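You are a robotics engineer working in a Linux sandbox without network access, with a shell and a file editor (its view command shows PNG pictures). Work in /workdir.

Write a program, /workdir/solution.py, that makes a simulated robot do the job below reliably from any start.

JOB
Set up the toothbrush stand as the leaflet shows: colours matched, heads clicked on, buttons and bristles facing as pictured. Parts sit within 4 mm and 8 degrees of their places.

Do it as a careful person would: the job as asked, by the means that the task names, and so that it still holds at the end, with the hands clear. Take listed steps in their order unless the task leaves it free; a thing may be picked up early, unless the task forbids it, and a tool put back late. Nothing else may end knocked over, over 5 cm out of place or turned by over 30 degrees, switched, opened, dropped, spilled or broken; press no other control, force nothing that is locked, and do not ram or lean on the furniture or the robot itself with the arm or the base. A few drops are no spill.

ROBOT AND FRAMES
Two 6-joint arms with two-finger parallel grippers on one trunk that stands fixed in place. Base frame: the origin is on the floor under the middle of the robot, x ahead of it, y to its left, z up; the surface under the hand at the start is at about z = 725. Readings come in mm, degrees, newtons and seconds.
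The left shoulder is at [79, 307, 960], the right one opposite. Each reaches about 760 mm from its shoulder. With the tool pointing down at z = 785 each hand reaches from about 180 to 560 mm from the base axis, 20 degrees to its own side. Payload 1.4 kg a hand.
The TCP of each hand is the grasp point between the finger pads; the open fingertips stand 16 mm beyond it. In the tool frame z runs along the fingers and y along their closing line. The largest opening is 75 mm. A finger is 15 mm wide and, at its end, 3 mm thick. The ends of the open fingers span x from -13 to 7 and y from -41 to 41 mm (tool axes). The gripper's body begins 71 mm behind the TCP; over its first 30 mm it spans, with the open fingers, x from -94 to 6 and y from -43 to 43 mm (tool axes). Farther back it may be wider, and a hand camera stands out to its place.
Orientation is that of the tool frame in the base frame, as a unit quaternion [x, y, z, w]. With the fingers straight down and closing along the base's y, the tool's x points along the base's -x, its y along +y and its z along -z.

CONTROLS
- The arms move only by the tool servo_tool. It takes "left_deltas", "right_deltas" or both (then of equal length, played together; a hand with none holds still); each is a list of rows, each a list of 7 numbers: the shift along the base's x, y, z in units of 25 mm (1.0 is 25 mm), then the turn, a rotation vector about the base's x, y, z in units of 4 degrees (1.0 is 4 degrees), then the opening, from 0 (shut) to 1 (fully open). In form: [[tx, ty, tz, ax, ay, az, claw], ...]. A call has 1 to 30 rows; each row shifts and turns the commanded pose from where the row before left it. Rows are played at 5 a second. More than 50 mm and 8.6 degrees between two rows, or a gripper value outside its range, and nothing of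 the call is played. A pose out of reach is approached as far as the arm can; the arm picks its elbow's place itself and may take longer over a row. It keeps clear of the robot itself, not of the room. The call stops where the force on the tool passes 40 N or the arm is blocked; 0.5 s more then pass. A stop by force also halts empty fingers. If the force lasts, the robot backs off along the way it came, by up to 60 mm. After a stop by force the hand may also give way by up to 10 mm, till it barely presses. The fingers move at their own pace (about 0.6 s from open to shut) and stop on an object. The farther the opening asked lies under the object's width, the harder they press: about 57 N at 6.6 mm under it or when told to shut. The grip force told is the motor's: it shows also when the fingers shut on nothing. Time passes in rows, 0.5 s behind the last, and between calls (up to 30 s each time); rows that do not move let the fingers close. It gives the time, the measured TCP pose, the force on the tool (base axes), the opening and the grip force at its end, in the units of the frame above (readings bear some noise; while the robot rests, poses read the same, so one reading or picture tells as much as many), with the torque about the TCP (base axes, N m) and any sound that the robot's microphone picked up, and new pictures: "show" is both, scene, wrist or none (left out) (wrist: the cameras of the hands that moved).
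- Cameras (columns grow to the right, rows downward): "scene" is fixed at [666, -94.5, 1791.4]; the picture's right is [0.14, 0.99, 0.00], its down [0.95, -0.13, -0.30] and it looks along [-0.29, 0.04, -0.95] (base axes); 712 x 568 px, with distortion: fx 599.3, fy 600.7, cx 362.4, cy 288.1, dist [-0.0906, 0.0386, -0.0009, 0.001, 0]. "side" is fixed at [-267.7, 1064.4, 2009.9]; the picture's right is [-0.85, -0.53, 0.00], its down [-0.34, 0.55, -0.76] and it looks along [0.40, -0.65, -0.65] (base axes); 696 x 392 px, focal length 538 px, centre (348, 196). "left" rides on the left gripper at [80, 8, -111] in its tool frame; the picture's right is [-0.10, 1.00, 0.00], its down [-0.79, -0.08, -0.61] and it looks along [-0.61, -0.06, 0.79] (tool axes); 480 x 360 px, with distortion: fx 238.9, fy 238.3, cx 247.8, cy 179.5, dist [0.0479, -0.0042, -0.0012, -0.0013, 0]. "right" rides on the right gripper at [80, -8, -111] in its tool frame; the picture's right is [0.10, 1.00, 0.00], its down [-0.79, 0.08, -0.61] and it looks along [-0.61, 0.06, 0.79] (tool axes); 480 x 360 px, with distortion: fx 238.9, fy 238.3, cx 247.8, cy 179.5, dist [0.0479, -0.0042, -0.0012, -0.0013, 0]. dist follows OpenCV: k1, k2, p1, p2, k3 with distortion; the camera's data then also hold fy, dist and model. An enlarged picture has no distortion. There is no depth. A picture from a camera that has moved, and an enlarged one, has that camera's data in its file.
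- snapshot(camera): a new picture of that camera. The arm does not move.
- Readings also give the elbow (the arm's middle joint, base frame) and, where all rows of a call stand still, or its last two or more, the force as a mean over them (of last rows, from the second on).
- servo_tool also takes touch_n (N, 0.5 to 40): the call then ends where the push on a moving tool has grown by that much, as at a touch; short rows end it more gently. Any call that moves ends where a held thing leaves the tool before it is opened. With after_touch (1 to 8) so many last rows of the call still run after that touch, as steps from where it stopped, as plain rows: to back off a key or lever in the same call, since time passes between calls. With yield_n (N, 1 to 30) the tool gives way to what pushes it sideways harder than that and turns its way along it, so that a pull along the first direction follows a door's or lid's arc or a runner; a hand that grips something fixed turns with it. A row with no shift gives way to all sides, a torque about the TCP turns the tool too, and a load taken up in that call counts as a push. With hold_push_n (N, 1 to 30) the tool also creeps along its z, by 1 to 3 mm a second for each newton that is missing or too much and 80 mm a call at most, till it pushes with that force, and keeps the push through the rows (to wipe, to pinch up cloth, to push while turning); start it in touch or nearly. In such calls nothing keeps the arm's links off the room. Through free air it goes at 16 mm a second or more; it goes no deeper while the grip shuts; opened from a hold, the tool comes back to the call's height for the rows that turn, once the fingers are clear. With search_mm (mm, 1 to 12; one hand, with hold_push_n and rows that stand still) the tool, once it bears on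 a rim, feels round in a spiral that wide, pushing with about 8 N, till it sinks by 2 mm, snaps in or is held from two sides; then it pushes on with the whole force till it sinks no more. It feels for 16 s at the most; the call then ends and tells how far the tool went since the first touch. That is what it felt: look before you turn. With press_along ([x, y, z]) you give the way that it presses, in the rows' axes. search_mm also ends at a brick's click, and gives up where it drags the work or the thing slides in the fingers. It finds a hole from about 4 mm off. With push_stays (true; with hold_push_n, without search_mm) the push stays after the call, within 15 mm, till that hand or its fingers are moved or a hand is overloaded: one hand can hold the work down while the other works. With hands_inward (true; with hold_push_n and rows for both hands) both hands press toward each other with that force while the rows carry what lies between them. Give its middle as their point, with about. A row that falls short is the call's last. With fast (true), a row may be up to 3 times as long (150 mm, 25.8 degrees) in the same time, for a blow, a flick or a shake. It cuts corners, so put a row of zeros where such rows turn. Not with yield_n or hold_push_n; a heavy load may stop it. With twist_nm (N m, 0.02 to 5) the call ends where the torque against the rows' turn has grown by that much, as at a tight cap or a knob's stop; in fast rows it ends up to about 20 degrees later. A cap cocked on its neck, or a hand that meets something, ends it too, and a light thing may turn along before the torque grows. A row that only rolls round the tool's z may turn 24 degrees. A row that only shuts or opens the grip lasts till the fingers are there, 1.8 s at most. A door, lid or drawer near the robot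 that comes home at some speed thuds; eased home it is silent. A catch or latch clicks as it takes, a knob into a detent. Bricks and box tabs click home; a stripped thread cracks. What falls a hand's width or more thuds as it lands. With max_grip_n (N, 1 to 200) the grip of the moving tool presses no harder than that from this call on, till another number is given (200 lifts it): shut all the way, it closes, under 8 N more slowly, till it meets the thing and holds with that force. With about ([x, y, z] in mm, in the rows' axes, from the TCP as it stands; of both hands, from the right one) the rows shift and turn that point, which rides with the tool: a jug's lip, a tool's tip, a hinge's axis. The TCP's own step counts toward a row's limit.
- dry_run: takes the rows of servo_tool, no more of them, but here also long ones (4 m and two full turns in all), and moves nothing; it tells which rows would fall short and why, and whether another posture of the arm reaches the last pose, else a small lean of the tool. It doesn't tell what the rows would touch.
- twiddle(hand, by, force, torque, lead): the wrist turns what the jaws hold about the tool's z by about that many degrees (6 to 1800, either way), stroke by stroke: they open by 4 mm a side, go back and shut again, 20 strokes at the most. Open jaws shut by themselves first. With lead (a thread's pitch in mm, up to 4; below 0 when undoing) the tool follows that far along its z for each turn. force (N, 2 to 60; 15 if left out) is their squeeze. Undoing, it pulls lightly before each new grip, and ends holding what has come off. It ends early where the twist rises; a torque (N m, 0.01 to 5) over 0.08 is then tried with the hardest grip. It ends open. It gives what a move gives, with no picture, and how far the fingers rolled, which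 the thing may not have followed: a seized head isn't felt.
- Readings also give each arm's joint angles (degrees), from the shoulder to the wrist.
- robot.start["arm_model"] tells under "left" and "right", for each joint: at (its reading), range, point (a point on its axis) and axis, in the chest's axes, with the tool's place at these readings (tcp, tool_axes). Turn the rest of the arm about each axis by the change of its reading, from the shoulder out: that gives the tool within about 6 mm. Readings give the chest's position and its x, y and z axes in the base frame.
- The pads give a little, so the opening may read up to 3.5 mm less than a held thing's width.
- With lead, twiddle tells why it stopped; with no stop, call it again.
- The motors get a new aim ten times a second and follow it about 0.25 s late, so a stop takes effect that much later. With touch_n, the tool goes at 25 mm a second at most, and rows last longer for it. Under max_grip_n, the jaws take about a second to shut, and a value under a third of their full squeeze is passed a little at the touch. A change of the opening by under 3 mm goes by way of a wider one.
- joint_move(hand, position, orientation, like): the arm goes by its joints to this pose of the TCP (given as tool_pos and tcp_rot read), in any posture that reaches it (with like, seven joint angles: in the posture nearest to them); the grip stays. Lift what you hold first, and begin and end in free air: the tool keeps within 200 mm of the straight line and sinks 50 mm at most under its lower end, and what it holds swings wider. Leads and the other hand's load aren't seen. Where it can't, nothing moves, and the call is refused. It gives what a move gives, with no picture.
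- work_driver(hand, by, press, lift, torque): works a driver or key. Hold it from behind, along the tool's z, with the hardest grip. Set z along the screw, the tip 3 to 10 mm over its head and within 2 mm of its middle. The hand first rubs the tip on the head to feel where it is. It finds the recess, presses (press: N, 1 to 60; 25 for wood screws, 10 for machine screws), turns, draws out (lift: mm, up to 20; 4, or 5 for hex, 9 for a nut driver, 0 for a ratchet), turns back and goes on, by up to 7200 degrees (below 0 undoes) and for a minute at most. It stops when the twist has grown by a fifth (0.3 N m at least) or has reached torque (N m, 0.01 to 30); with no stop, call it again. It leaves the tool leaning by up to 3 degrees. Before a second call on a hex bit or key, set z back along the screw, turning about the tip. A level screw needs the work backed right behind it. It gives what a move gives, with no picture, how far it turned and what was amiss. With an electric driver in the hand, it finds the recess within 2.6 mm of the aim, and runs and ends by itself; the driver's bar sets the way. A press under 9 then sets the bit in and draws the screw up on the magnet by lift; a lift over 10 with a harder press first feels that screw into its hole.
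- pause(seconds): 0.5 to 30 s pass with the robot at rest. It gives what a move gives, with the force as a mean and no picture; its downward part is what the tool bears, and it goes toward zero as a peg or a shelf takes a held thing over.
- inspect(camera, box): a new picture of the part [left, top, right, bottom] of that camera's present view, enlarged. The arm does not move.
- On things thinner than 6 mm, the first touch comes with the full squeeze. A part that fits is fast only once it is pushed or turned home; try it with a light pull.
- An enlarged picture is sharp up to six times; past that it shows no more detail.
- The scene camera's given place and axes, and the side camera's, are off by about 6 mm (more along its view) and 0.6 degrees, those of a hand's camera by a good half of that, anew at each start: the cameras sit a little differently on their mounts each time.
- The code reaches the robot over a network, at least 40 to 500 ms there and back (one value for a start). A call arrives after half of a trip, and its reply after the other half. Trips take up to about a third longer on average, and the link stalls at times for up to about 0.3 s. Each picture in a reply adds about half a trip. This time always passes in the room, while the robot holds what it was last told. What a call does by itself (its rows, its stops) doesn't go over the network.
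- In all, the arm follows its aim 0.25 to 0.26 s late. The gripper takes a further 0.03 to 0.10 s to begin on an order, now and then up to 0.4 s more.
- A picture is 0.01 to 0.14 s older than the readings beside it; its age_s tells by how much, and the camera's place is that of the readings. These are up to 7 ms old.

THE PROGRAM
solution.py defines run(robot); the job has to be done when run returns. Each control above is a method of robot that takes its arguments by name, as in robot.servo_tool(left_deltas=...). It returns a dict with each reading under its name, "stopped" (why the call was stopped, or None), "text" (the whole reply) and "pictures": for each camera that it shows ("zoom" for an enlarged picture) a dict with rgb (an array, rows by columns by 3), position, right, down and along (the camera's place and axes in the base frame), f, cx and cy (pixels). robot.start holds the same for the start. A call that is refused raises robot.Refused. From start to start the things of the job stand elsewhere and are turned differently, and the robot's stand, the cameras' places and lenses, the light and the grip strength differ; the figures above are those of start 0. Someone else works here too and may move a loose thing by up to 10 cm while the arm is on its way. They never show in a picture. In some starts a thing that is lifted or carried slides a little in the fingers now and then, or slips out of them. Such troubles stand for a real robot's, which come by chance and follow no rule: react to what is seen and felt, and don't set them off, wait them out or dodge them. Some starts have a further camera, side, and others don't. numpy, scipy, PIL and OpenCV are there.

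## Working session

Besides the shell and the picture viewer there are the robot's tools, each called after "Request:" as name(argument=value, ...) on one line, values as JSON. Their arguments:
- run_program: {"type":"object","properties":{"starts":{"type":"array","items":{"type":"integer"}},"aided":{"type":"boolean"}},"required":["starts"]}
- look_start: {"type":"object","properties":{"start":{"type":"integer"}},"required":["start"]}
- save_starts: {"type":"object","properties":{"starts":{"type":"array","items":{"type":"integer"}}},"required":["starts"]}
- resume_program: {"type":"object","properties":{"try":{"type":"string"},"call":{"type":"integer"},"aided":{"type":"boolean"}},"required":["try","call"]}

Start 0 reads:
clock: 0.0
left_tool_pos: [376.3, 446.2, 944.5]
left_tcp_rot: [-0.001, 1.0, 0.007, 0.003]
left_force: [0.3, 0.0, -1.3]
left_moment: [-0.04, 0.01, 0.03]
left_width: 75.1
left_gripper_force: 0.1
left_joint angles: [-21.8, 25.8, 0.0, 80.9, 72.8, 90.7, -21.7]
left_elbow: [187.2, 350.0, 1198.6]
right_tool_pos: [310.2, -242.5, 1017.3]
right_tcp_rot: [0.001, 1.0, 0.002, -0.003]
right_force: [0.4, -0.9, 0.5]
right_moment: [-0.02, -0.01, -0.01]
right_width: 74.7
right_gripper_force: 0.1
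right_joint angles: [10.9, 6.9, 0.0, 88.9, 84.6, 89.8, 11.0]
right_elbow: [111.6, -291.8, 1220.7]
chest position: [-0.1, -0.0, 960.2]
chest axes: [[1.0, -0.0004, 0.0], [0.0004, 1.0, 0.0], [0.0, 0.0, 1.0]]
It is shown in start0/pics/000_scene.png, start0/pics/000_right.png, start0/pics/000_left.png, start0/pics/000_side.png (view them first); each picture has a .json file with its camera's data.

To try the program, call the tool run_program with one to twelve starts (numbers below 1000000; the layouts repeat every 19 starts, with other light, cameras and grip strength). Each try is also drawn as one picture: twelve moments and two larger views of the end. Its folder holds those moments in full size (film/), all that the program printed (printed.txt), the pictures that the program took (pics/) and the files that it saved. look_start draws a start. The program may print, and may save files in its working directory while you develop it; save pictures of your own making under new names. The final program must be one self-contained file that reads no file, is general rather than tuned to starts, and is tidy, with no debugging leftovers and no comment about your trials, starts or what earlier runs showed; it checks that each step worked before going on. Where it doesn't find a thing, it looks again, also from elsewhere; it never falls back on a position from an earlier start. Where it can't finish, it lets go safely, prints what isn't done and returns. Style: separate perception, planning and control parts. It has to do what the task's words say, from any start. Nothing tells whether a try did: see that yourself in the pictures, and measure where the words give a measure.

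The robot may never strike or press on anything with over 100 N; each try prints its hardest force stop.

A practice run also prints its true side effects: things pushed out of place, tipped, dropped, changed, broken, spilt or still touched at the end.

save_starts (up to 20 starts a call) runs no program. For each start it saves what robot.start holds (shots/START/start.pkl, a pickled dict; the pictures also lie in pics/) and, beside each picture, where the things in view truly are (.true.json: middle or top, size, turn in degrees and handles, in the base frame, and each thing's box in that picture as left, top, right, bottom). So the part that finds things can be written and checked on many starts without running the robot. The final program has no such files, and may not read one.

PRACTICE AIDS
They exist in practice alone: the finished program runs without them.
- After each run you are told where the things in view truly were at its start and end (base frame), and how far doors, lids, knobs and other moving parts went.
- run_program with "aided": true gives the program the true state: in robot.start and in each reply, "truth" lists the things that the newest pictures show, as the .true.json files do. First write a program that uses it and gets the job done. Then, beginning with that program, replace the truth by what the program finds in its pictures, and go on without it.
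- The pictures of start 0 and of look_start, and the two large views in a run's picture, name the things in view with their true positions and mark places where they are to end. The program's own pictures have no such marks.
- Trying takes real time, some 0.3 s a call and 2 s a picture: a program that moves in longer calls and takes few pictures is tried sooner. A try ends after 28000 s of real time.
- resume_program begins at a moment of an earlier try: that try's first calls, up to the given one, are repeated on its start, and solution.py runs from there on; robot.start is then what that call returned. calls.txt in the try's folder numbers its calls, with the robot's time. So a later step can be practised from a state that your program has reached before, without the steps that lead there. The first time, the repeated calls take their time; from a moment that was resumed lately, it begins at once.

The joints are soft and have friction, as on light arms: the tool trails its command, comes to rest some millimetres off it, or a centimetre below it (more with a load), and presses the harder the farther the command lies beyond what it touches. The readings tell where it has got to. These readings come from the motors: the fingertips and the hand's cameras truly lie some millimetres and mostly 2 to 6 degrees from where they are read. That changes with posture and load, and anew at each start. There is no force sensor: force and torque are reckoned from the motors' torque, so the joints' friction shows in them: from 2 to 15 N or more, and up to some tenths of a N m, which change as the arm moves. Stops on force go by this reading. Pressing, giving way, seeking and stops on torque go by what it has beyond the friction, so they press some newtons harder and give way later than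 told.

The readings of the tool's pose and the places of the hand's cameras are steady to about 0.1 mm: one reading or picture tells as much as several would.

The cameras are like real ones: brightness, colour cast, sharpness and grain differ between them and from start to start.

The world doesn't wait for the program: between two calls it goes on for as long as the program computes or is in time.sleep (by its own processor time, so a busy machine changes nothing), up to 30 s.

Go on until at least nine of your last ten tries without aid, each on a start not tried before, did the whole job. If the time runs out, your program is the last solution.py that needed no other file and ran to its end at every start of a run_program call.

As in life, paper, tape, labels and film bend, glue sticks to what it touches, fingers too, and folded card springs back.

```bash
cd /workdir; ls -laR . | head -50; for f in start0/pics/*.json; do echo $f; cat $f; echo; done; nproc; free -g; python3 -V
```

```text
.:
total 16
drwxr-xr-x  4 agent agent 4096 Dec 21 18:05 .
drwxr-xr-x 22 root  root  4096 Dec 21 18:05 ..
drwxr-xr-x  2 agent agent 4096 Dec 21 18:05 pics
drwxr-xr-x  3 agent agent 4096 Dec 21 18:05 start0

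./pics:
total 8
drwxr-xr-x 2 agent agent 4096 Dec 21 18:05 .
drwxr-xr-x 4 agent agent 4096 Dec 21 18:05 ..

./start0:
total 12
drwxr-xr-x 3 agent agent 4096 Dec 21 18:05 .
drwxr-xr-x 4 agent agent 4096 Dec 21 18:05 ..
drwxr-xr-x 2 agent agent 4096 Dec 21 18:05 pics

./start0/pics:
total 1320
drwxr-xr-x 2 agent agent   4096 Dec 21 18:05 .
drwxr-xr-x 3 agent agent   4096 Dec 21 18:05 ..
-rw-r--r-- 1 agent agent    277 Jan  1  1970 000_left.json
-rw-r--r-- 1 agent agent 215715 Jan  1  1970 000_left.png
-rw-r--r-- 1 agent agent    275 Jan  1  1970 000_right.json
-rw-r--r-- 1 agent agent 217575 Jan  1  1970 000_right.png
-rw-r--r-- 1 agent agent    271 Jan  1  1970 000_scene.json
-rw-r--r-- 1 agent agent 488168 Jan  1  1970 000_scene.png
-rw-r--r-- 1 agent agent    196 Jan  1  1970 000_side.json
-rw-r--r-- 1 agent agent 397194 Jan  1  1970 000_side.png
start0/pics/000_left.json
{"position": [296.0, 453.0, 1055.7], "right": [0.0966, 0.9953, 0.0139], "down": [0.7848, -0.0847, 0.6139], "along": [0.6121, -0.0484, -0.7893], "f": 238.9, "cx": 247.8, "cy": 179.5, "fy": 238.3, "dist": [0.0479, -0.0042, -0.0012, -0.0013, 0], "model": "radial", "age_s": 0.115}
start0/pics/000_right.json
{"position": [230.7, -250.9, 1128.6], "right": [-0.0947, 0.9955, 0.003], "down": [0.7915, 0.0736, 0.6067], "along": [0.6038, 0.0598, -0.795], "f": 238.9, "cx": 247.8, "cy": 179.5, "fy": 238.3, "dist": [0.0479, -0.0042, -0.0012, -0.0013, 0], "model": "radial", "age_s": 0.121}
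start0/pics/000_scene.json
{"position": [666.0, -94.5, 1791.4], "right": [0.1387, 0.9903, 0.0], "down": [0.9458, -0.1325, -0.2966], "along": [-0.2937, 0.0411, -0.955], "f": 599.3, "cx": 362.4, "cy": 288.1, "fy": 600.7, "dist": [-0.0906, 0.0386, -0.0009, 0.001, 0], "model": "radial", "age_s": 0.12}
start0/pics/000_side.json
{"position": [-267.7, 1064.4, 2009.9], "right": [-0.8501, -0.5266, 0.0], "down": [-0.3423, 0.5527, -0.7599], "along": [0.4001, -0.646, -0.6501], "f": 538.5, "cx": 348.0, "cy": 196.0, "age_s": 0.1}
2
               total        used        free      shared  buff/cache   available
Mem:               3           0           3           0           0           3
Swap:              0           0           0
Python 3.13.15
```

View /workdir/start0/pics/000_scene.png

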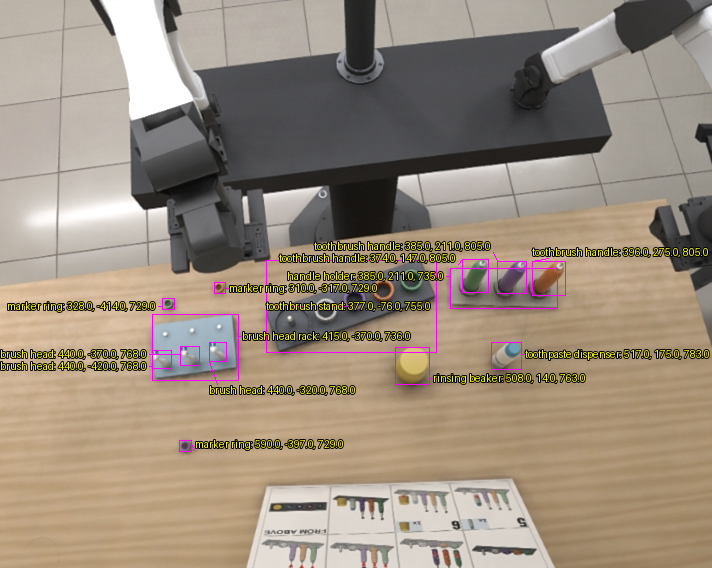

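View /workdir/start0/pics/000_right.png

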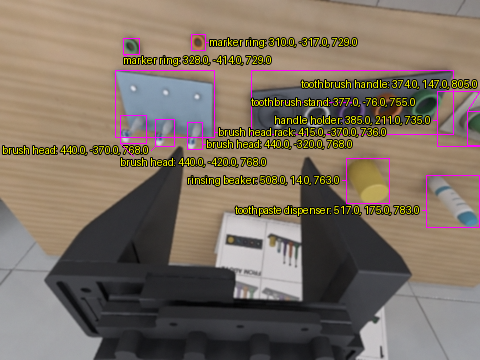

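View /workdir/start0/pics/000_left.png

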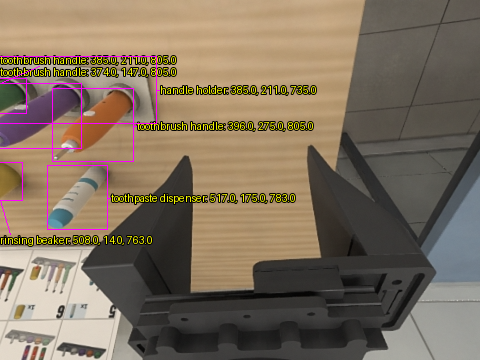

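View /workdir/start0/pics/000_side.png

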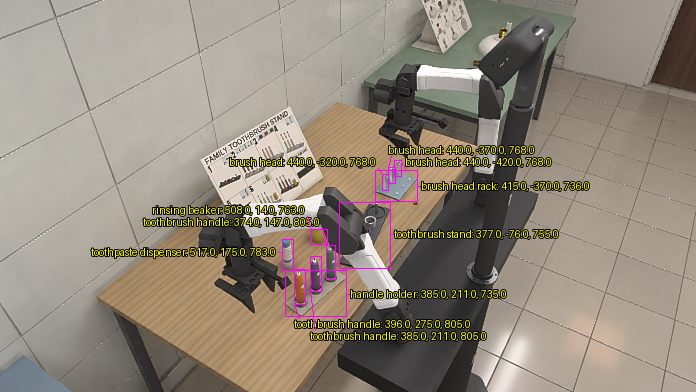

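Request:
save_starts(starts=[0,1,2,3,4,5,6,7,8,9,10,11,12,13,14,15,16,17,18])

```text
shots/0: start.pkl, pics/000_scene.true.json, pics/000_right.true.json, pics/000_left.true.json, pics/000_side.true.json
shots/1: start.pkl, pics/000_scene.true.json, pics/000_right.true.json, pics/000_left.true.json, pics/000_side.true.json
shots/2: start.pkl, pics/000_scene.true.json, pics/000_right.true.json, pics/000_left.true.json, pics/000_side.true.json
shots/3: start.pkl, pics/000_scene.true.json, pics/000_right.true.json, pics/000_left.true.json, pics/000_side.true.json
shots/4: start.pkl, pics/000_scene.true.json, pics/000_right.true.json, pics/000_left.true.json, pics/000_side.true.json
shots/5: start.pkl, pics/000_scene.true.json, pics/000_right.true.json, pics/000_left.true.json, pics/000_side.true.json
shots/6: start.pkl, pics/000_scene.true.json, pics/000_right.true.json, pics/000_left.true.json, pics/000_side.true.json
shots/7: start.pkl, pics/000_scene.true.json, pics/000_right.true.json, pics/000_left.true.json, pics/000_side.true.json
shots/8: start.pkl, pics/000_scene.true.json, pics/000_right.true.json, pics/000_left.true.json, pics/000_side.true.json
shots/9: start.pkl, pics/000_scene.true.json, pics/000_right.true.json, pics/000_left.true.json, pics/000_side.true.json
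shots/10: start.pkl, pics/000_scene.true.json, pics/000_right.true.json, pics/000_left.true.json, pics/000_side.true.json
shots/11: start.pkl, pics/000_scene.true.json, pics/000_right.true.json, pics/000_left.true.json, pics/000_side.true.json
shots/12: start.pkl, pics/000_scene.true.json, pics/000_right.true.json, pics/000_left.true.json, pics/000_side.true.json
shots/13: start.pkl, pics/000_scene.true.json, pics/000_right.true.json, pics/000_left.true.json, pics/000_side.true.json
shots/14: start.pkl, pics/000_scene.true.json, pics/000_right.true.json, pics/000_left.true.json, pics/000_side.true.json
shots/15: start.pkl, pics/000_scene.true.json, pics/000_right.true.json, pics/000_left.true.json, pics/000_side.true.json
shots/16: start.pkl, pics/000_scene.true.json, pics/000_right.true.json, pics/000_left.true.json, pics/000_side.true.json
shots/17: start.pkl, pics/000_scene.true.json, pics/000_right.true.json, pics/000_left.true.json, pics/000_side.true.json
shots/18: start.pkl, pics/000_scene.true.json, pics/000_right.true.json, pics/000_left.true.json, pics/000_side.true.json
```

```bash
cd /workdir; ls shots/0 shots/0/pics; cat shots/0/pics/000_scene.true.json; python3 -c "
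import pickle
d=pickle.load(open('shots/0/start.pkl','rb'))
for k,v in d.items():
    if k=='pictures':
        for c,p in v.items(): print(c,{a:(b if a!='rgb' else b.shape) for a,b in p.items()})
    else: print(k,repr(v))
"; pip list 2>/dev/null
```

```text
shots/0:
pics
start.pkl

shots/0/pics:
000_left.json
000_left.png
000_left.true.json
000_right.json
000_right.png
000_right.true.json
000_scene.json
000_scene.png
000_scene.true.json
000_side.json
000_side.png
000_side.true.json
{"time_s": 0.0, "things": [{"name": "toothbrush stand", "centre": [377.0, -76.0, 755.0], "size": [305.0, 80.0, 60.0], "yaw": -78.0, "tilt": 0, "foot_top_z": [725.0, 785.0], "box": [266, 260, 436, 352]}, {"name": "toothbrush handle", "centre": [374.0, 147.0, 805.0], "size": [27.0, 27.0, 148.0], "yaw": -100.0, "tilt": 0, "foot_top_z": [731.0, 879.0], "box": [462, 259, 488, 292]}, {"name": "marker ring", "centre": [328.0, -414.0, 729.0], "size": [18.0, 18.0, 8.0], "yaw": -177.0, "tilt": 0, "foot_top_z": [725.0, 733.0], "box": [162, 298, 174, 309]}, {"name": "toothbrush handle", "centre": [396.0, 275.0, 805.0], "size": [27.0, 27.0, 148.0], "yaw": -100.0, "tilt": 0, "foot_top_z": [731.0, 879.0], "box": [532, 261, 565, 295]}, {"name": "marker ring", "centre": [310.0, -317.0, 729.0], "size": [18.0, 18.0, 8.0], "yaw": 138.0, "tilt": 0, "foot_top_z": [725.0, 733.0], "box": [214, 282, 225, 293]}, {"name": "toothbrush handle", "centre": [385.0, 211.0, 805.0], "size": [27.0, 27.0, 148.0], "yaw": -100.0, "tilt": 0, "foot_top_z": [731.0, 879.0], "box": [497, 261, 526, 293]}, {"name": "marker ring", "centre": [590.0, -397.0, 729.0], "size": [18.0, 18.0, 8.0], "yaw": -113.0, "tilt": 0, "foot_top_z": [725.0, 733.0], "box": [179, 440, 191, 451]}, {"name": "toothpaste dispenser", "centre": [517.0, 175.0, 783.0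], "size": [28.0, 28.0, 116.0], "yaw": -85.0, "tilt": 0, "foot_top_z": [725.0, 841.0], "box": [491, 342, 521, 369]}, {"name": "rinsing beaker", "centre": [508.0, 14.0, 763.0], "size": [56.0, 56.0, 76.0], "yaw": -155.0, "tilt": 0, "foot_top_z": [725.0, 801.0], "box": [395, 347, 429, 384]}, {"name": "brush head", "centre": [440.0, -320.0, 768.0], "size": [14.0, 20.0, 71.0], "yaw": -90.0, "tilt": 0, "foot_top_z": [733.0, 804.0], "box": [209, 342, 226, 361]}, {"name": "brush head", "centre": [440.0, -370.0, 768.0], "size": [14.0, 20.0, 71.0], "yaw": -90.0, "tilt": 0, "foot_top_z": [733.0, 804.0], "box": [180, 346, 199, 365]}, {"name": "brush head", "centre": [440.0, -420.0, 768.0], "size": [14.0, 20.0, 71.0], "yaw": -90.0, "tilt": 0, "foot_top_z": [733.0, 804.0], "box": [152, 350, 171, 368]}, {"name": "handle holder", "centre": [385.0, 211.0, 735.0], "size": [200.0, 70.0, 20.0], "yaw": -100.0, "tilt": 0, "foot_top_z": [725.0, 745.0], "box": [450, 268, 557, 308]}, {"name": "brush head rack", "centre": [415.0, -370.0, 736.0], "size": [150.0, 100.0, 22.0], "yaw": -90.0, "tilt": 0, "foot_top_z": [725.0, 747.0], "box": [152, 314, 238, 380]}]}stopped None
text 'clock: 0.0\nleft_tool_pos: [376.3, 446.2, 944.5]\nleft_tcp_rot: [-0.001, 1.0, 0.007, 0.003]\nleft_force: [0.3, 0.0, -1.3]\nleft_moment: [-0.04, 0.01, 0.03]\nleft_width: 75.1\nleft_gripper_force: 0.1\nleft_joint angles: [-21.8, 25.8, 0.0, 80.9, 72.8, 90.7, -21.7]\nleft_elbow: [187.2, 350.0, 1198.6]\nright_tool_pos: [310.2, -242.5, 1017.3]\nright_tcp_rot: [0.001, 1.0, 0.002, -0.003]\nright_force: [0.4, -0.9, 0.5]\nright_moment: [-0.02, -0.01, -0.01]\nright_width: 74.7\nright_gripper_force: 0.1\nright_joint angles: [10.9, 6.9, 0.0, 88.9, 84.6, 89.8, 11.0]\nright_elbow: [111.6, -291.8, 1220.7]\nchest position: [-0.1, -0.0, 960.2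]\nchest axes: [[1.0, -0.0004, 0.0], [0.0004, 1.0, 0.0], [0.0, 0.0, 1.0]]'
clock 0.0
left_tool_pos [376.3, 446.2, 944.5]
left_tcp_rot [-0.001, 1.0, 0.007, 0.003]
left_force [0.3, 0.0, -1.3]
left_moment [-0.04, 0.01, 0.03]
left_width 75.1
left_gripper_force 0.1
left_joint angles [-21.8, 25.8, 0.0, 80.9, 72.8, 90.7, -21.7]
left_elbow [187.2, 350.0, 1198.6]
right_tool_pos [310.2, -242.5, 1017.3]
right_tcp_rot [0.001, 1.0, 0.002, -0.003]
right_force [0.4, -0.9, 0.5]
right_moment [-0.02, -0.01, -0.01]
right_width 74.7
right_gripper_force 0.1
right_joint angles [10.9, 6.9, 0.0, 88.9, 84.6, 89.8, 11.0]
right_elbow [111.6, -291.8, 1220.7]
chest position [-0.1, -0.0, 960.2]
chest axes [[1.0, -0.0004, 0.0], [0.0004, 1.0, 0.0], [0.0, 0.0, 1.0]]
scene {'position': array([ 666. ,  -94.5, 1791.4]), 'right': array([0.1387, 0.9903, 0.    ]), 'down': array([ 0.9458, -0.1325, -0.2966]), 'along': array([-0.2937,  0.0411, -0.955 ]), 'f': 599.3, 'cx': 362.4, 'cy': 288.1, 'fy': 600.7, 'dist': array([-0.0906,  0.0386, -0.0009,  0.001 ,  0.    ]), 'model': 'radial', 'age_s': 0.12, 'rgb': (568, 712, 3)}
right {'position': array([ 230.7, -250.9, 1128.6]), 'right': array([-0.0947,  0.9955,  0.003 ]), 'down': array([0.7915, 0.0736, 0.6067]), 'along': array([ 0.6038,  0.0598, -0.795 ]), 'f': 238.9, 'cx': 247.8, 'cy': 179.5, 'fy': 238.3, 'dist': array([ 0.0479, -0.0042, -0.0012, -0.0013,  0.    ]), 'model': 'radial', 'age_s': 0.121, 'rgb': (360, 480, 3)}
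left {'position': array([ 296. ,  453. , 1055.7]), 'right': array([0.0966, 0.9953, 0.0139]), 'down': array([ 0.7848, -0.0847,  0.6139]), 'along': array([ 0.6121, -0.0484, -0.7893]), 'f': 238.9, 'cx': 247.8, 'cy': 179.5, 'fy': 238.3, 'dist': array([ 0.0479, -0.0042, -0.0012, -0.0013,  0.    ]), 'model': 'radial', 'age_s': 0.115, 'rgb': (360, 480, 3)}
side {'position': array([-267.7, 1064.4, 2009.9]), 'right': array([-0.8501, -0.5266,  0.    ]), 'down': array([-0.3423,  0.5527, -0.7599]), 'along': array([ 0.4001, -0.646 , -0.6501]), 'f': 538.5, 'cx': 348.0, 'cy': 196.0, 'age_s': 0.1, 'rgb': (392, 696, 3)}
arm_model {'left': {'at': [-21.85, 25.75, 0.0, 80.94, 72.76, 90.66, -21.74], 'range': [[-148.0, 173.0], [-88.0, 118.0], [0.0, 0.0], [2.0, 175.0], [-88.0, 88.0], [2.0, 178.0], [-118.0, 118.0]], 'point': [[60.0, 300.0, -40.9], [78.6, 307.4, 0.0], [78.6, 307.4, 0.0], [185.0, 350.1, 237.8], [418.9, 443.8, 224.9], [456.2, 458.8, 151.2], [419.7, 444.6, 115.6]], 'axis': [[0.0, 0.0, -1.0], [-0.3721, 0.9282, 0.0], [0.0, 0.0, 0.0], [-0.3721, 0.9282, 0.0], [-0.3721, 0.9282, 0.0], [0.9281, 0.3721, 0.0095], [-0.0045, -0.0142, 0.9999]], 'slides': [False, False, False, False, False, False, False], 'tcp': [376.2, 446.4, -15.6], 'tool_axes': [[-1.0, -0.0019, -0.0045], [-0.0019, 0.9999, 0.0142], [0.0045, 0.0142, -0.9999]]}, 'right': {'at': [10.92, 6.87, 0.0, 88.87, 84.58, 89.78, 11.02], 'range': [[-148.0, 173.0], [-88.0, 118.0], [0.0, 0.0], [2.0, 175.0], [-88.0, 88.0], [2.0, 178.0], [-118.0, 118.0]], 'point': [[60.0, -300.0, -40.9], [79.6, -296.2, 0.0], [79.6, -296.2, 0.0], [110.7, -290.2, 262.1], [355.9, -242.9, 297.3], [394.3, -235.5, 223.1], [355.3, -242.9, 188.0]], 'axis': [[0.0, 0.0, 1.0], [-0.1895, 0.9819, 0.0], [0.0, 0.0, 0.0], [-0.1895, 0.9819, 0.0], [-0.1895, 0.9819, 0.0], [-0.9819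, -0.1895, 0.0057], [-0.0063, 0.0027, -1.0]], 'slides': [False, False, False, False, False, False, False], 'tcp': [310.4, -242.5, 57.3], 'tool_axes': [[-1.0, 0.0017, 0.0063], [0.0018, 1.0, 0.0027], [-0.0063, 0.0027, -1.0]]}}
```

```bash
cd /workdir; mkdir -p tmp; cat > tmp/mont.py <<'E'
import pickle, numpy as np, cv2, json
from PIL import Image
ims=[]
for s in range(19):
    d=pickle.load(open(f'shots/{s}/start.pkl','rb'))
    im=d['pictures']['scene']['rgb'].copy()
    print(s, im.shape, list(d['pictures']), d['pictures']['scene']['position'], d['pictures']['scene']['f'], d['left_tool_pos'], d['right_tool_pos'], d['chest position'])
    im=cv2.resize(im,(712,568))
    cv2.putText(im,str(s),(10,40),0,1.3,(255,0,0),3)
    ims.append(im)
ims.append(ims[0]*0)
for k in range(0,20,4):
    Image.fromarray(np.vstack([np.hstack(ims[k:k+2]),np.hstack(ims[k+2:k+4])])).save(f'tmp/m{k//4}.png')
for s in range(19):
    t=json.load(open(f'shots/{s}/pics/000_scene.true.json'))
    print('---',s)
    for th in t['things']: print('  ',th['name'],th['centre'],th['size'],th['yaw'],th['tilt'], {k:v for k,v in th.items() if k not in ('name','centre','size','yaw','tilt','box','foot_top_z')} or '')
E
python3 tmp/mont.py
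```

```text
0 (568, 712, 3) ['scene', 'right', 'left', 'side'] [ 666.   -94.5 1791.4] 599.3 [376.3, 446.2, 944.5] [310.2, -242.5, 1017.3] [-0.1, -0.0, 960.2]
1 (568, 712, 3) ['scene', 'right', 'left', 'side'] [ 771.8 -577.3 1575.4] 588.6 [313.0, 113.3, 944.7] [257.1, -468.4, 969.0] [0.1, -0.0, 960.1]
2 (568, 712, 3) ['scene', 'right', 'left', 'side'] [ 726.  -636.9 1564.3] 523.0 [308.9, 127.0, 1009.8] [273.3, -450.0, 984.6] [-0.0, 0.0, 960.0]
3 (568, 712, 3) ['scene', 'right', 'left', 'side'] [ 104.2  660.5 1335.7] 562.9 [325.7, 71.6, 945.1] [335.8, -207.7, 944.3] [-0.1, 0.0, 960.1]
4 (568, 712, 3) ['scene', 'right', 'left', 'side'] [ 695.9 -777.8 1500.4] 614.4 [294.7, 156.5, 1004.0] [359.3, -483.0, 944.4] [0.0, 0.1, 960.0]
5 (568, 712, 3) ['scene', 'right', 'left', 'side'] [ -57.5 -672.3 1797.8] 700.6 [337.4, 511.7, 944.9] [365.9, -146.5, 943.9] [-0.2, 0.0, 959.8]
6 (568, 712, 3) ['scene', 'right', 'left', 'side'] [  614.2 -1037.6  1619.1] 700.6 [274.2, 12.0, 983.0] [309.7, -245.0, 994.1] [0.0, 0.0, 960.0]
7 (568, 712, 3) ['scene', 'right', 'left', 'side'] [ 778.6  799.  1380.8] 700.6 [277.3, 441.1, 1016.1] [344.8, -190.9, 971.9] [-0.1, -0.1, 960.1]
8 (568, 712, 3) ['scene', 'right', 'left', 'side'] [   9.  -944.1 1602.2] 700.6 [322.3, 83.2, 944.8] [380.3, -185.0, 943.7] [-0.1, 0.2, 959.9]
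9 (568, 712, 3) ['scene', 'right', 'left', 'side'] [ 422.8 -879.9 1900.1] 700.6 [290.1, 166.3, 1022.5] [343.9, -509.2, 943.9] [-0.1, -0.1, 960.1]
10 (568, 712, 3) ['scene', 'right', 'left', 'side'] [  68.8 -723.4 1444.3] 616.7 [273.0, 14.1, 983.8] [325.1, -222.8, 970.6] [0.1, -0.1, 960.0]
11 (568, 712, 3) ['scene', 'right', 'left', 'side'] [ 259.9  785.6 1446.2] 596.1 [311.9, 117.8, 995.9] [327.7, -522.2, 944.3] [0.1, 0.1, 960.1]
12 (568, 712, 3) ['scene', 'right', 'left', 'side'] [ 223.7  621.7 1526.7] 603.7 [315.0, 110.7, 985.0] [343.8, -193.3, 944.1] [0.1, -0.2, 960.0]
13 (568, 712, 3) ['scene', 'right', 'left', 'side'] [ 809.2  640.3 1500.5] 561.5 [285.5, 173.5, 1019.7] [354.9, -488.9, 943.1] [-0.1, -0.0, 960.0]
14 (568, 712, 3) ['scene', 'right', 'left', 'side'] [-265.1  793.2 2179.2] 700.6 [319.1, 94.9, 944.8] [248.6, -477.5, 999.2] [0.0, 0.0, 960.0]
15 (568, 712, 3) ['scene', 'right', 'left', 'side'] [  24.9 -772.2 1477.4] 604.5 [323.5, 85.6, 944.1] [295.8, -156.0, 975.7] [0.0, 0.0, 960.0]
16 (568, 712, 3) ['scene', 'right', 'left', 'side'] [ 475.5  669.4 1348. ] 599.8 [318.0, 100.2, 944.8] [327.0, -528.3, 945.1] [0.0, 0.1, 960.0]
17 (568, 712, 3) ['scene', 'right', 'left', 'side'] [ 401.2 -798.1 1628.5] 535.6 [273.1, 17.5, 944.9] [220.4, -611.5, 945.4] [0.3, 0.1, 959.8]
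18 (568, 712, 3) ['scene', 'right', 'left', 'side'] [ 666.7 -544.  1605.1] 531.8 [317.7, 107.2, 944.7] [295.2, -155.8, 1013.7] [-0.0, 0.0, 959.9]
--- 0
   toothbrush stand [377.0, -76.0, 755.0] [305.0, 80.0, 60.0] -78.0 0 
   toothbrush handle [374.0, 147.0, 805.0] [27.0, 27.0, 148.0] -100.0 0 
   marker ring [328.0, -414.0, 729.0] [18.0, 18.0, 8.0] -177.0 0 
   toothbrush handle [396.0, 275.0, 805.0] [27.0, 27.0, 148.0] -100.0 0 
   marker ring [310.0, -317.0, 729.0] [18.0, 18.0, 8.0] 138.0 0 
   toothbrush handle [385.0, 211.0, 805.0] [27.0, 27.0, 148.0] -100.0 0 
   marker ring [590.0, -397.0, 729.0] [18.0, 18.0, 8.0] -113.0 0 
   toothpaste dispenser [517.0, 175.0, 783.0] [28.0, 28.0, 116.0] -85.0 0 
   rinsing beaker [508.0, 14.0, 763.0] [56.0, 56.0, 76.0] -155.0 0 
   brush head [440.0, -320.0, 768.0] [14.0, 20.0, 71.0] -90.0 0 
   brush head [440.0, -370.0, 768.0] [14.0, 20.0, 71.0] -90.0 0 
   brush head [440.0, -420.0, 768.0] [14.0, 20.0, 71.0] -90.0 0 
   handle holder [385.0, 211.0, 735.0] [200.0, 70.0, 20.0] -100.0 0 
   brush head rack [415.0, -370.0, 736.0] [150.0, 100.0, 22.0] -90.0 0 
--- 1
   toothbrush stand [557.0, -4.0, 755.0] [305.0, 80.0, 60.0] -109.0 0 
   toothbrush handle [332.0, 248.0, 805.0] [27.0, 27.0, 148.0] -127.0 0 
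   marker ring [420.0, -122.0, 729.0] [18.0, 18.0, 8.0] -43.0 0 
   toothbrush handle [410.0, 353.0, 805.0] [27.0, 27.0, 148.0] -127.0 0 
   marker ring [600.0, -245.0, 729.0] [18.0, 18.0, 8.0] 29.0 0 
   toothbrush handle [371.0, 300.0, 805.0] [27.0, 27.0, 148.0] -127.0 0 
   marker ring [556.0, -193.0, 729.0] [18.0, 18.0, 8.0] -3.0 0 
   toothpaste dispenser [611.0, 235.0, 783.0] [28.0, 28.0, 116.0] -98.0 0 
   rinsing beaker [253.0, -257.0, 763.0] [56.0, 56.0, 76.0] 86.0 0 
   brush head [390.0, -220.0, 768.0] [14.0, 20.0, 71.0] -90.0 0 
   brush head [390.0, -270.0, 768.0] [14.0, 20.0, 71.0] -90.0 0 
   brush head [390.0, -320.0, 768.0] [14.0, 20.0, 71.0] -90.0 0 
   handle holder [371.0, 300.0, 735.0] [200.0, 70.0, 20.0] -127.0 0 
   brush head rack [365.0, -270.0, 736.0] [150.0, 100.0, 22.0] -90.0 0 
--- 2
   toothbrush stand [457.0, 118.0, 755.0] [305.0, 80.0, 60.0] -171.0 0 
   toothbrush handle [321.0, 254.0, 805.0] [27.0, 27.0, 148.0] -113.0 0 
   marker ring [383.0, -42.0, 729.0] [18.0, 18.0, 8.0] 95.0 0 
   toothbrush handle [371.0, 374.0, 805.0] [27.0, 27.0, 148.0] -113.0 0 
   marker ring [494.0, -379.0, 729.0] [18.0, 18.0, 8.0] -23.0 0 
   toothbrush handle [346.0, 314.0, 805.0] [27.0, 27.0, 148.0] -113.0 0 
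   marker ring [542.0, -265.0, 729.0] [18.0, 18.0, 8.0] -176.0 0 
   toothpaste dispenser [541.0, 254.0, 783.0] [28.0, 28.0, 116.0] -72.0 0 
   rinsing beaker [542.0, -75.0, 763.0] [56.0, 56.0, 76.0] -144.0 0 
   brush head [427.0, -190.0, 768.0] [14.0, 20.0, 71.0] -62.0 0 
   brush head [450.0, -234.0, 768.0] [14.0, 20.0, 71.0] -62.0 0 
   brush head [474.0, -278.0, 768.0] [14.0, 20.0, 71.0] -62.0 0 
   handle holder [346.0, 314.0, 735.0] [200.0, 70.0, 20.0] -113.0 0 
   brush head rack [428.0, -246.0, 736.0] [150.0, 100.0, 22.0] -62.0 0 
--- 3
   toothbrush stand [503.0, -71.0, 755.0] [305.0, 80.0, 60.0] -28.0 0 
   toothbrush handle [341.0, 108.0, 805.0] [27.0, 27.0, 148.0] -76.0 0 
   marker ring [260.0, 28.0, 729.0] [18.0, 18.0, 8.0] -34.0 0 
   toothbrush handle [310.0, 234.0, 805.0] [27.0, 27.0, 148.0] -76.0 0 
   marker ring [286.0, -18.0, 729.0] [18.0, 18.0, 8.0] 77.0 0 
   toothbrush handle [326.0, 171.0, 805.0] [27.0, 27.0, 148.0] -76.0 0 
   marker ring [472.0, -239.0, 729.0] [18.0, 18.0, 8.0] -39.0 0 
   toothpaste dispenser [511.0, 199.0, 783.0] [28.0, 28.0, 116.0] -59.0 0 
   rinsing beaker [441.0, -389.0, 763.0] [56.0, 56.0, 76.0] -13.0 0 
   brush head [313.0, -226.0, 768.0] [14.0, 20.0, 71.0] -66.0 0 
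   brush head [334.0, -271.0, 768.0] [14.0, 20.0, 71.0] -66.0 0 
   brush head [355.0, -317.0, 768.0] [14.0, 20.0, 71.0] -66.0 0 
   brush head rack [311.0, -282.0, 736.0] [150.0, 100.0, 22.0] -66.0 0 
   handle holder [326.0, 171.0, 735.0] [200.0, 70.0, 20.0] -76.0 0 
--- 4
   toothbrush stand [555.0, 45.0, 755.0] [305.0, 80.0, 60.0] -144.0 0 
   toothbrush handle [453.0, 236.0, 805.0] [27.0, 27.0, 148.0] -65.0 0 
   marker ring [377.0, -146.0, 729.0] [18.0, 18.0, 8.0] 164.0 0 
   toothbrush handle [398.0, 353.0, 805.0] [27.0, 27.0, 148.0] -65.0 0 
   marker ring [666.0, -141.0, 729.0] [18.0, 18.0, 8.0] 109.0 0 
   toothbrush handle [425.0, 294.0, 805.0] [27.0, 27.0, 148.0] -65.0 0 
   marker ring [372.0, 70.0, 729.0] [18.0, 18.0, 8.0] -68.0 0 
   toothpaste dispenser [595.0, 256.0, 783.0] [28.0, 28.0, 116.0] -64.0 0 
   rinsing beaker [468.0, -356.0, 763.0] [56.0, 56.0, 76.0] -6.0 0 
   brush head [524.0, -144.0, 768.0] [14.0, 20.0, 71.0] -60.0 0 
   brush head [549.0, -187.0, 768.0] [14.0, 20.0, 71.0] -60.0 0 
   brush head [573.0, -230.0, 768.0] [14.0, 20.0, 71.0] -60.0 0 
   handle holder [425.0, 294.0, 735.0] [200.0, 70.0, 20.0] -65.0 0 
   brush head rack [527.0, -199.0, 736.0] [150.0, 100.0, 22.0] -60.0 0 
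--- 5
   toothbrush stand [647.0, 9.0, 755.0] [305.0, 80.0, 60.0] 82.0 0 
   toothbrush handle [476.0, 262.0, 805.0] [27.0, 27.0, 148.0] -85.0 0 
   marker ring [396.0, -353.0, 729.0] [18.0, 18.0, 8.0] 82.0 0 
   toothbrush handle [465.0, 392.0, 805.0] [27.0, 27.0, 148.0] -85.0 0 
   marker ring [500.0, -168.0, 737.0] [18.0, 18.0, 8.0] 7.0 0 
   toothbrush handle [471.0, 327.0, 805.0] [27.0, 27.0, 148.0] -85.0 0 
   marker ring [627.0, -357.0, 729.0] [18.0, 18.0, 8.0] -150.0 0 
   toothpaste dispenser [497.0, 116.0, 783.0] [28.0, 28.0, 116.0] -100.0 0 
   rinsing beaker [492.0, -10.0, 763.0] [56.0, 56.0, 76.0] 58.0 0 
   brush head [531.0, -191.0, 768.0] [14.0, 20.0, 71.0] -108.0 0 
   brush head [516.0, -239.0, 768.0] [14.0, 20.0, 71.0] -108.0 0 
   brush head [500.0, -286.0, 768.0] [14.0, 20.0, 71.0] -108.0 0 
   brush head rack [492.0, -231.0, 736.0] [150.0, 100.0, 22.0] -108.0 0 
   handle holder [471.0, 327.0, 735.0] [200.0, 70.0, 20.0] -85.0 0 
--- 6
   toothbrush stand [466.0, -72.0, 755.0] [305.0, 80.0, 60.0] -88.0 0 
   toothbrush handle [321.0, 147.0, 805.0] [27.0, 27.0, 148.0] -125.0 0 
   marker ring [401.0, -273.0, 729.0] [18.0, 18.0, 8.0] -118.0 0 
   toothbrush handle [395.0, 254.0, 805.0] [27.0, 27.0, 148.0] -125.0 0 
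   marker ring [376.0, -52.0, 729.0] [18.0, 18.0, 8.0] -46.0 0 
   toothbrush handle [358.0, 200.0, 805.0] [27.0, 27.0, 148.0] -125.0 0 
   marker ring [229.0, -366.0, 737.0] [18.0, 18.0, 8.0] 147.0 0 
   toothpaste dispenser [500.0, 224.0, 783.0] [28.0, 28.0, 116.0] -102.0 0 
   rinsing beaker [517.0, -418.0, 763.0] [56.0, 56.0, 76.0] -109.0 0 
   brush head [316.0, -285.0, 768.0] [14.0, 20.0, 71.0] -103.0 0 
   brush head [305.0, -334.0, 768.0] [14.0, 20.0, 71.0] -103.0 0 
   brush head [293.0, -383.0, 768.0] [14.0, 20.0, 71.0] -103.0 0 
   brush head rack [280.0, -328.0, 736.0] [150.0, 100.0, 22.0] -103.0 0 
   handle holder [358.0, 200.0, 735.0] [200.0, 70.0, 20.0] -125.0 0 
   leaflet [686.0, 18.0, 858.0] [420.0, 193.0, 265.0] -85.0 0 
--- 7
   toothbrush stand [548.0, -15.0, 755.0] [305.0, 80.0, 60.0] -13.0 0 
   toothbrush handle [520.0, 228.0, 805.0] [27.0, 27.0, 148.0] -64.0 0 
   marker ring [542.0, -360.0, 729.0] [18.0, 18.0, 8.0] 139.0 0 
   toothbrush handle [463.0, 345.0, 805.0] [27.0, 27.0, 148.0] -64.0 0 
   marker ring [348.0, -273.0, 729.0] [18.0, 18.0, 8.0] 151.0 0 
   toothbrush handle [491.0, 286.0, 805.0] [27.0, 27.0, 148.0] -64.0 0 
   marker ring [332.0, -407.0, 729.0] [18.0, 18.0, 8.0] 139.0 0 
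   toothpaste dispenser [556.0, 143.0, 783.0] [28.0, 28.0, 116.0] -124.0 0 
   rinsing beaker [637.0, -245.0, 763.0] [56.0, 56.0, 76.0] -31.0 0 
   brush head [497.0, -152.0, 768.0] [14.0, 20.0, 71.0] -75.0 0 
   brush head [510.0, -200.0, 768.0] [14.0, 20.0, 71.0] -75.0 0 
   brush head [522.0, -248.0, 768.0] [14.0, 20.0, 71.0] -75.0 0 
   brush head rack [485.0, -206.0, 736.0] [150.0, 100.0, 22.0] -75.0 0 
   handle holder [491.0, 286.0, 735.0] [200.0, 70.0, 20.0] -64.0 0 
--- 8
   toothbrush stand [593.0, -84.0, 755.0] [305.0, 80.0, 60.0] 18.0 0 
   toothbrush handle [408.0, 120.0, 805.0] [27.0, 27.0, 148.0] -116.0 0 
   marker ring [379.0, -220.0, 729.0] [18.0, 18.0, 8.0] -170.0 0 
   toothbrush handle [465.0, 237.0, 805.0] [27.0, 27.0, 148.0] -116.0 0 
   marker ring [718.0, -294.0, 729.0] [18.0, 18.0, 8.0] 53.0 0 
   toothbrush handle [436.0, 178.0, 805.0] [27.0, 27.0, 148.0] -116.0 0 
   marker ring [369.0, -14.0, 729.0] [18.0, 18.0, 8.0] 100.0 0 
   toothpaste dispenser [623.0, 185.0, 783.0] [28.0, 28.0, 116.0] -85.0 0 
   rinsing beaker [678.0, -233.0, 763.0] [56.0, 56.0, 76.0] -4.0 0 
   brush head [565.0, -268.0, 768.0] [14.0, 20.0, 71.0] -97.0 0 
   brush head [559.0, -318.0, 768.0] [14.0, 20.0, 71.0] -97.0 0 
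   brush head [552.0, -367.0, 768.0] [14.0, 20.0, 71.0] -97.0 0 
   handle holder [436.0, 178.0, 735.0] [200.0, 70.0, 20.0] -116.0 0 
   brush head rack [534.0, -314.0, 736.0] [150.0, 100.0, 22.0] -97.0 0 
--- 9
   toothbrush stand [698.0, 47.0, 755.0] [305.0, 80.0, 60.0] -101.0 0 
   toothbrush handle [559.0, 162.0, 805.0] [27.0, 27.0, 148.0] -61.0 0 
   marker ring [508.0, -98.0, 729.0] [18.0, 18.0, 8.0] -161.0 0 
   toothbrush handle [496.0, 276.0, 805.0] [27.0, 27.0, 148.0] -61.0 0 
   marker ring [669.0, -311.0, 729.0] [18.0, 18.0, 8.0] -106.0 0 
   toothbrush handle [527.0, 219.0, 805.0] [27.0, 27.0, 148.0] -61.0 0 
   marker ring [379.0, 22.0, 729.0] [18.0, 18.0, 8.0] -122.0 0 
   toothpaste dispenser [696.0, 262.0, 783.0] [28.0, 28.0, 116.0] -69.0 0 
   rinsing beaker [493.0, 25.0, 763.0] [56.0, 56.0, 76.0] 131.0 0 
   brush head [519.0, -196.0, 768.0] [14.0, 20.0, 71.0] -108.0 0 
   brush head [503.0, -244.0, 768.0] [14.0, 20.0, 71.0] -108.0 0 
   brush head [487.0, -291.0, 768.0] [14.0, 20.0, 71.0] -108.0 0 
   brush head rack [479.0, -236.0, 736.0] [150.0, 100.0, 22.0] -108.0 0 
   handle holder [527.0, 219.0, 735.0] [200.0, 70.0, 20.0] -61.0 0 
--- 10
   toothbrush stand [405.0, -48.0, 755.0] [305.0, 80.0, 60.0] -22.0 0 
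   toothbrush handle [299.0, 127.0, 805.0] [27.0, 27.0, 148.0] -108.0 0 
   marker ring [456.0, -432.0, 729.0] [18.0, 18.0, 8.0] 63.0 0 
   toothbrush handle [340.0, 251.0, 805.0] [27.0, 27.0, 148.0] -108.0 0 
   marker ring [385.0, -189.0, 729.0] [18.0, 18.0, 8.0] -85.0 0 
   toothbrush handle [319.0, 189.0, 805.0] [27.0, 27.0, 148.0] -108.0 0 
   marker ring [255.0, -344.0, 729.0] [18.0, 18.0, 8.0] 138.0 0 
   toothpaste dispenser [428.0, 146.0, 783.0] [28.0, 28.0, 116.0] -130.0 0 
   rinsing beaker [522.0, -350.0, 763.0] [56.0, 56.0, 76.0] -93.0 0 
   brush head [396.0, -275.0, 768.0] [14.0, 20.0, 71.0] -92.0 0 
   brush head [394.0, -325.0, 768.0] [14.0, 20.0, 71.0] -92.0 0 
   brush head [392.0, -375.0, 768.0] [14.0, 20.0, 71.0] -92.0 0 
   brush head rack [369.0, -324.0, 736.0] [150.0, 100.0, 22.0] -92.0 0 
   handle holder [319.0, 189.0, 735.0] [200.0, 70.0, 20.0] -108.0 0 
   leaflet [735.0, -174.0, 858.0] [420.0, 193.0, 265.0] -86.0 0 
--- 11
   toothbrush stand [529.0, 80.0, 755.0] [305.0, 80.0, 60.0] 7.0 0 
   toothbrush handle [386.0, 228.0, 805.0] [27.0, 27.0, 148.0] -79.0 0 
   marker ring [387.0, -231.0, 729.0] [18.0, 18.0, 8.0] 35.0 0 
   toothbrush handle [361.0, 355.0, 805.0] [27.0, 27.0, 148.0] -79.0 0 
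   marker ring [662.0, -398.0, 729.0] [18.0, 18.0, 8.0] 6.0 0 
   toothbrush handle [374.0, 291.0, 805.0] [27.0, 27.0, 148.0] -79.0 0 
   marker ring [575.0, -346.0, 729.0] [18.0, 18.0, 8.0] 54.0 0 
   toothpaste dispenser [490.0, 297.0, 783.0] [28.0, 28.0, 116.0] -88.0 0 
   rinsing beaker [482.0, -69.0, 763.0] [56.0, 56.0, 76.0] 165.0 0 
   brush head [540.0, -153.0, 768.0] [14.0, 20.0, 71.0] -81.0 0 
   brush head [548.0, -202.0, 768.0] [14.0, 20.0, 71.0] -81.0 0 
   brush head [556.0, -251.0, 768.0] [14.0, 20.0, 71.0] -81.0 0 
   handle holder [374.0, 291.0, 735.0] [200.0, 70.0, 20.0] -79.0 0 
   brush head rack [523.0, -206.0, 736.0] [150.0, 100.0, 22.0] -81.0 0 
--- 12
   toothbrush stand [492.0, -55.0, 755.0] [305.0, 80.0, 60.0] -95.0 0 
   toothbrush handle [297.0, 132.0, 805.0] [27.0, 27.0, 148.0] -84.0 0 
   marker ring [249.0, -82.0, 729.0] [18.0, 18.0, 8.0] -6.0 0 
   toothbrush handle [283.0, 261.0, 805.0] [27.0, 27.0, 148.0] -84.0 0 
   marker ring [313.0, -407.0, 729.0] [18.0, 18.0, 8.0] 49.0 0 
   toothbrush handle [290.0, 197.0, 805.0] [27.0, 27.0, 148.0] -84.0 0 
   marker ring [390.0, 0.0, 729.0] [18.0, 18.0, 8.0] 87.0 0 
   toothpaste dispenser [480.0, 166.0, 783.0] [28.0, 28.0, 116.0] -122.0 0 
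   rinsing beaker [502.0, -325.0, 763.0] [56.0, 56.0, 76.0] 122.0 0 
   brush head [309.0, -188.0, 768.0] [14.0, 20.0, 71.0] -96.0 0 
   brush head [303.0, -238.0, 768.0] [14.0, 20.0, 71.0] -96.0 0 
   brush head [298.0, -288.0, 768.0] [14.0, 20.0, 71.0] -96.0 0 
   brush head rack [278.0, -235.0, 736.0] [150.0, 100.0, 22.0] -96.0 0 
   handle holder [290.0, 197.0, 735.0] [200.0, 70.0, 20.0] -84.0 0 
--- 13
   toothbrush stand [584.0, 122.0, 755.0] [305.0, 80.0, 60.0] 122.0 0 
   toothbrush handle [339.0, 269.0, 805.0] [27.0, 27.0, 148.0] -106.0 0 
   marker ring [353.0, 7.0, 729.0] [18.0, 18.0, 8.0] 84.0 0 
   toothbrush handle [375.0, 394.0, 805.0] [27.0, 27.0, 148.0] -106.0 0 
   marker ring [696.0, -97.0, 729.0] [18.0, 18.0, 8.0] -164.0 0 
   toothbrush handle [357.0, 331.0, 805.0] [27.0, 27.0, 148.0] -106.0 0 
   marker ring [418.0, -195.0, 737.0] [18.0, 18.0, 8.0] 57.0 0 
   toothpaste dispenser [509.0, 415.0, 783.0] [28.0, 28.0, 116.0] -127.0 0 
   rinsing beaker [402.0, 159.0, 763.0] [56.0, 56.0, 76.0] -72.0 0 
   brush head [487.0, -115.0, 768.0] [14.0, 20.0, 71.0] -94.0 0 
   brush head [483.0, -165.0, 768.0] [14.0, 20.0, 71.0] -94.0 0 
   brush head [479.0, -215.0, 768.0] [14.0, 20.0, 71.0] -94.0 0 
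   handle holder [357.0, 331.0, 735.0] [200.0, 70.0, 20.0] -106.0 0 
   brush head rack [458.0, -163.0, 736.0] [150.0, 100.0, 22.0] -94.0 0 
--- 14
   toothbrush stand [603.0, 3.0, 755.0] [305.0, 80.0, 60.0] 15.0 0 
   toothbrush handle [432.0, 196.0, 805.0] [27.0, 27.0, 148.0] -95.0 0 
   marker ring [525.0, -407.0, 729.0] [18.0, 18.0, 8.0] -18.0 0 
   toothbrush handle [443.0, 325.0, 805.0] [27.0, 27.0, 148.0] -95.0 0 
   marker ring [768.0, -346.0, 729.0] [18.0, 18.0, 8.0] 80.0 0 
   toothbrush handle [437.0, 261.0, 805.0] [27.0, 27.0, 148.0] -95.0 0 
   marker ring [556.0, -366.0, 729.0] [18.0, 18.0, 8.0] 102.0 0 
   toothpaste dispenser [564.0, 234.0, 783.0] [28.0, 28.0, 116.0] -67.0 0 
   rinsing beaker [642.0, -213.0, 763.0] [56.0, 56.0, 76.0] -41.0 0 
   brush head [474.0, -181.0, 768.0] [14.0, 20.0, 71.0] -74.0 0 
   brush head [488.0, -229.0, 768.0] [14.0, 20.0, 71.0] -74.0 0 
   brush head [502.0, -277.0, 768.0] [14.0, 20.0, 71.0] -74.0 0 
   handle holder [437.0, 261.0, 735.0] [200.0, 70.0, 20.0] -95.0 0 
   brush head rack [464.0, -236.0, 736.0] [150.0, 100.0, 22.0] -74.0 0 
--- 15
   toothbrush stand [440.0, -96.0, 755.0] [305.0, 80.0, 60.0] -76.0 0 
   toothbrush handle [324.0, 129.0, 805.0] [27.0, 27.0, 148.0] -86.0 0 
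   marker ring [281.0, -247.0, 729.0] [18.0, 18.0, 8.0] 56.0 0 
   toothbrush handle [315.0, 258.0, 805.0] [27.0, 27.0, 148.0] -86.0 0 
   marker ring [535.0, -474.0, 729.0] [18.0, 18.0, 8.0] 29.0 0 
   toothbrush handle [320.0, 193.0, 805.0] [27.0, 27.0, 148.0] -86.0 0 
   marker ring [550.0, -94.0, 729.0] [18.0, 18.0, 8.0] 98.0 0 
   toothpaste dispenser [668.0, 162.0, 783.0] [28.0, 28.0, 116.0] -52.0 0 
   rinsing beaker [598.0, -366.0, 763.0] [56.0, 56.0, 76.0] 63.0 0 
   brush head [447.0, -313.0, 768.0] [14.0, 20.0, 71.0] -103.0 0 
   brush head [436.0, -362.0, 768.0] [14.0, 20.0, 71.0] -103.0 0 
   brush head [424.0, -411.0, 768.0] [14.0, 20.0, 71.0] -103.0 0 
   handle holder [320.0, 193.0, 735.0] [200.0, 70.0, 20.0] -86.0 0 
   brush head rack [411.0, -356.0, 736.0] [150.0, 100.0, 22.0] -103.0 0 
--- 16
   toothbrush stand [594.0, -16.0, 755.0] [305.0, 80.0, 60.0] -178.0 0 
   toothbrush handle [408.0, 172.0, 805.0] [27.0, 27.0, 148.0] -130.0 0 
   marker ring [388.0, -78.0, 729.0] [18.0, 18.0, 8.0] 170.0 0 
   toothbrush handle [491.0, 272.0, 805.0] [27.0, 27.0, 148.0] -130.0 0 
   marker ring [581.0, -312.0, 729.0] [18.0, 18.0, 8.0] -90.0 0 
   toothbrush handle [450.0, 222.0, 805.0] [27.0, 27.0, 148.0] -130.0 0 
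   marker ring [372.0, 0.0, 729.0] [18.0, 18.0, 8.0] -8.0 0 
   toothpaste dispenser [601.0, 67.0, 783.0] [28.0, 28.0, 116.0] -128.0 0 
   rinsing beaker [409.0, -468.0, 763.0] [56.0, 56.0, 76.0] -50.0 0 
   brush head [525.0, -249.0, 768.0] [14.0, 20.0, 71.0] -99.0 0 
   brush head [517.0, -299.0, 768.0] [14.0, 20.0, 71.0] -99.0 0 
   brush head [509.0, -348.0, 768.0] [14.0, 20.0, 71.0] -99.0 0 
   handle holder [450.0, 222.0, 735.0] [200.0, 70.0, 20.0] -130.0 0 
   brush head rack [492.0, -295.0, 736.0] [150.0, 100.0, 22.0] -99.0 0 
--- 17
   toothbrush stand [417.0, -141.0, 755.0] [305.0, 80.0, 60.0] -98.0 0 
   toothbrush handle [362.0, 132.0, 805.0] [27.0, 27.0, 148.0] -105.0 0 
   marker ring [548.0, -266.0, 729.0] [18.0, 18.0, 8.0] -164.0 0 
   toothbrush handle [396.0, 257.0, 805.0] [27.0, 27.0, 148.0] -105.0 0 
   marker ring [581.0, -400.0, 729.0] [18.0, 18.0, 8.0] 159.0 0 
   toothbrush handle [379.0, 195.0, 805.0] [27.0, 27.0, 148.0] -105.0 0 
   marker ring [461.0, -452.0, 729.0] [18.0, 18.0, 8.0] 171.0 0 
   toothpaste dispenser [527.0, 11.0, 783.0] [28.0, 28.0, 116.0] -125.0 0 
   rinsing beaker [278.0, -262.0, 763.0] [56.0, 56.0, 76.0] 80.0 0 
   brush head [386.0, -390.0, 768.0] [14.0, 20.0, 71.0] -93.0 0 
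   brush head [383.0, -440.0, 768.0] [14.0, 20.0, 71.0] -93.0 0 
   brush head [380.0, -490.0, 768.0] [14.0, 20.0, 71.0] -93.0 0 
   handle holder [379.0, 195.0, 735.0] [200.0, 70.0, 20.0] -105.0 0 
   brush head rack [358.0, -438.0, 736.0] [150.0, 100.0, 22.0] -93.0 0 
--- 18
   toothbrush stand [491.0, 9.0, 755.0] [305.0, 80.0, 60.0] 5.0 0 
   toothbrush handle [416.0, 218.0, 805.0] [27.0, 27.0, 148.0] -88.0 0 
   marker ring [244.0, -94.0, 729.0] [18.0, 18.0, 8.0] -173.0 0 
   toothbrush handle [411.0, 348.0, 805.0] [27.0, 27.0, 148.0] -88.0 0 
   marker ring [333.0, -402.0, 729.0] [18.0, 18.0, 8.0] -99.0 0 
   toothbrush handle [414.0, 283.0, 805.0] [27.0, 27.0, 148.0] -88.0 0 
   marker ring [620.0, -160.0, 729.0] [18.0, 18.0, 8.0] 62.0 0 
   toothpaste dispenser [471.0, 144.0, 783.0] [28.0, 28.0, 116.0] -109.0 0 
   rinsing beaker [305.0, -238.0, 763.0] [56.0, 56.0, 76.0] -60.0 0 
   brush head [464.0, -272.0, 768.0] [14.0, 20.0, 71.0] -101.0 0 
   brush head [454.0, -321.0, 768.0] [14.0, 20.0, 71.0] -101.0 0 
   brush head [445.0, -370.0, 768.0] [14.0, 20.0, 71.0] -101.0 0 
   handle holder [414.0, 283.0, 735.0] [200.0, 70.0, 20.0] -88.0 0 
   brush head rack [430.0, -316.0, 736.0] [150.0, 100.0, 22.0] -101.0 0 
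```

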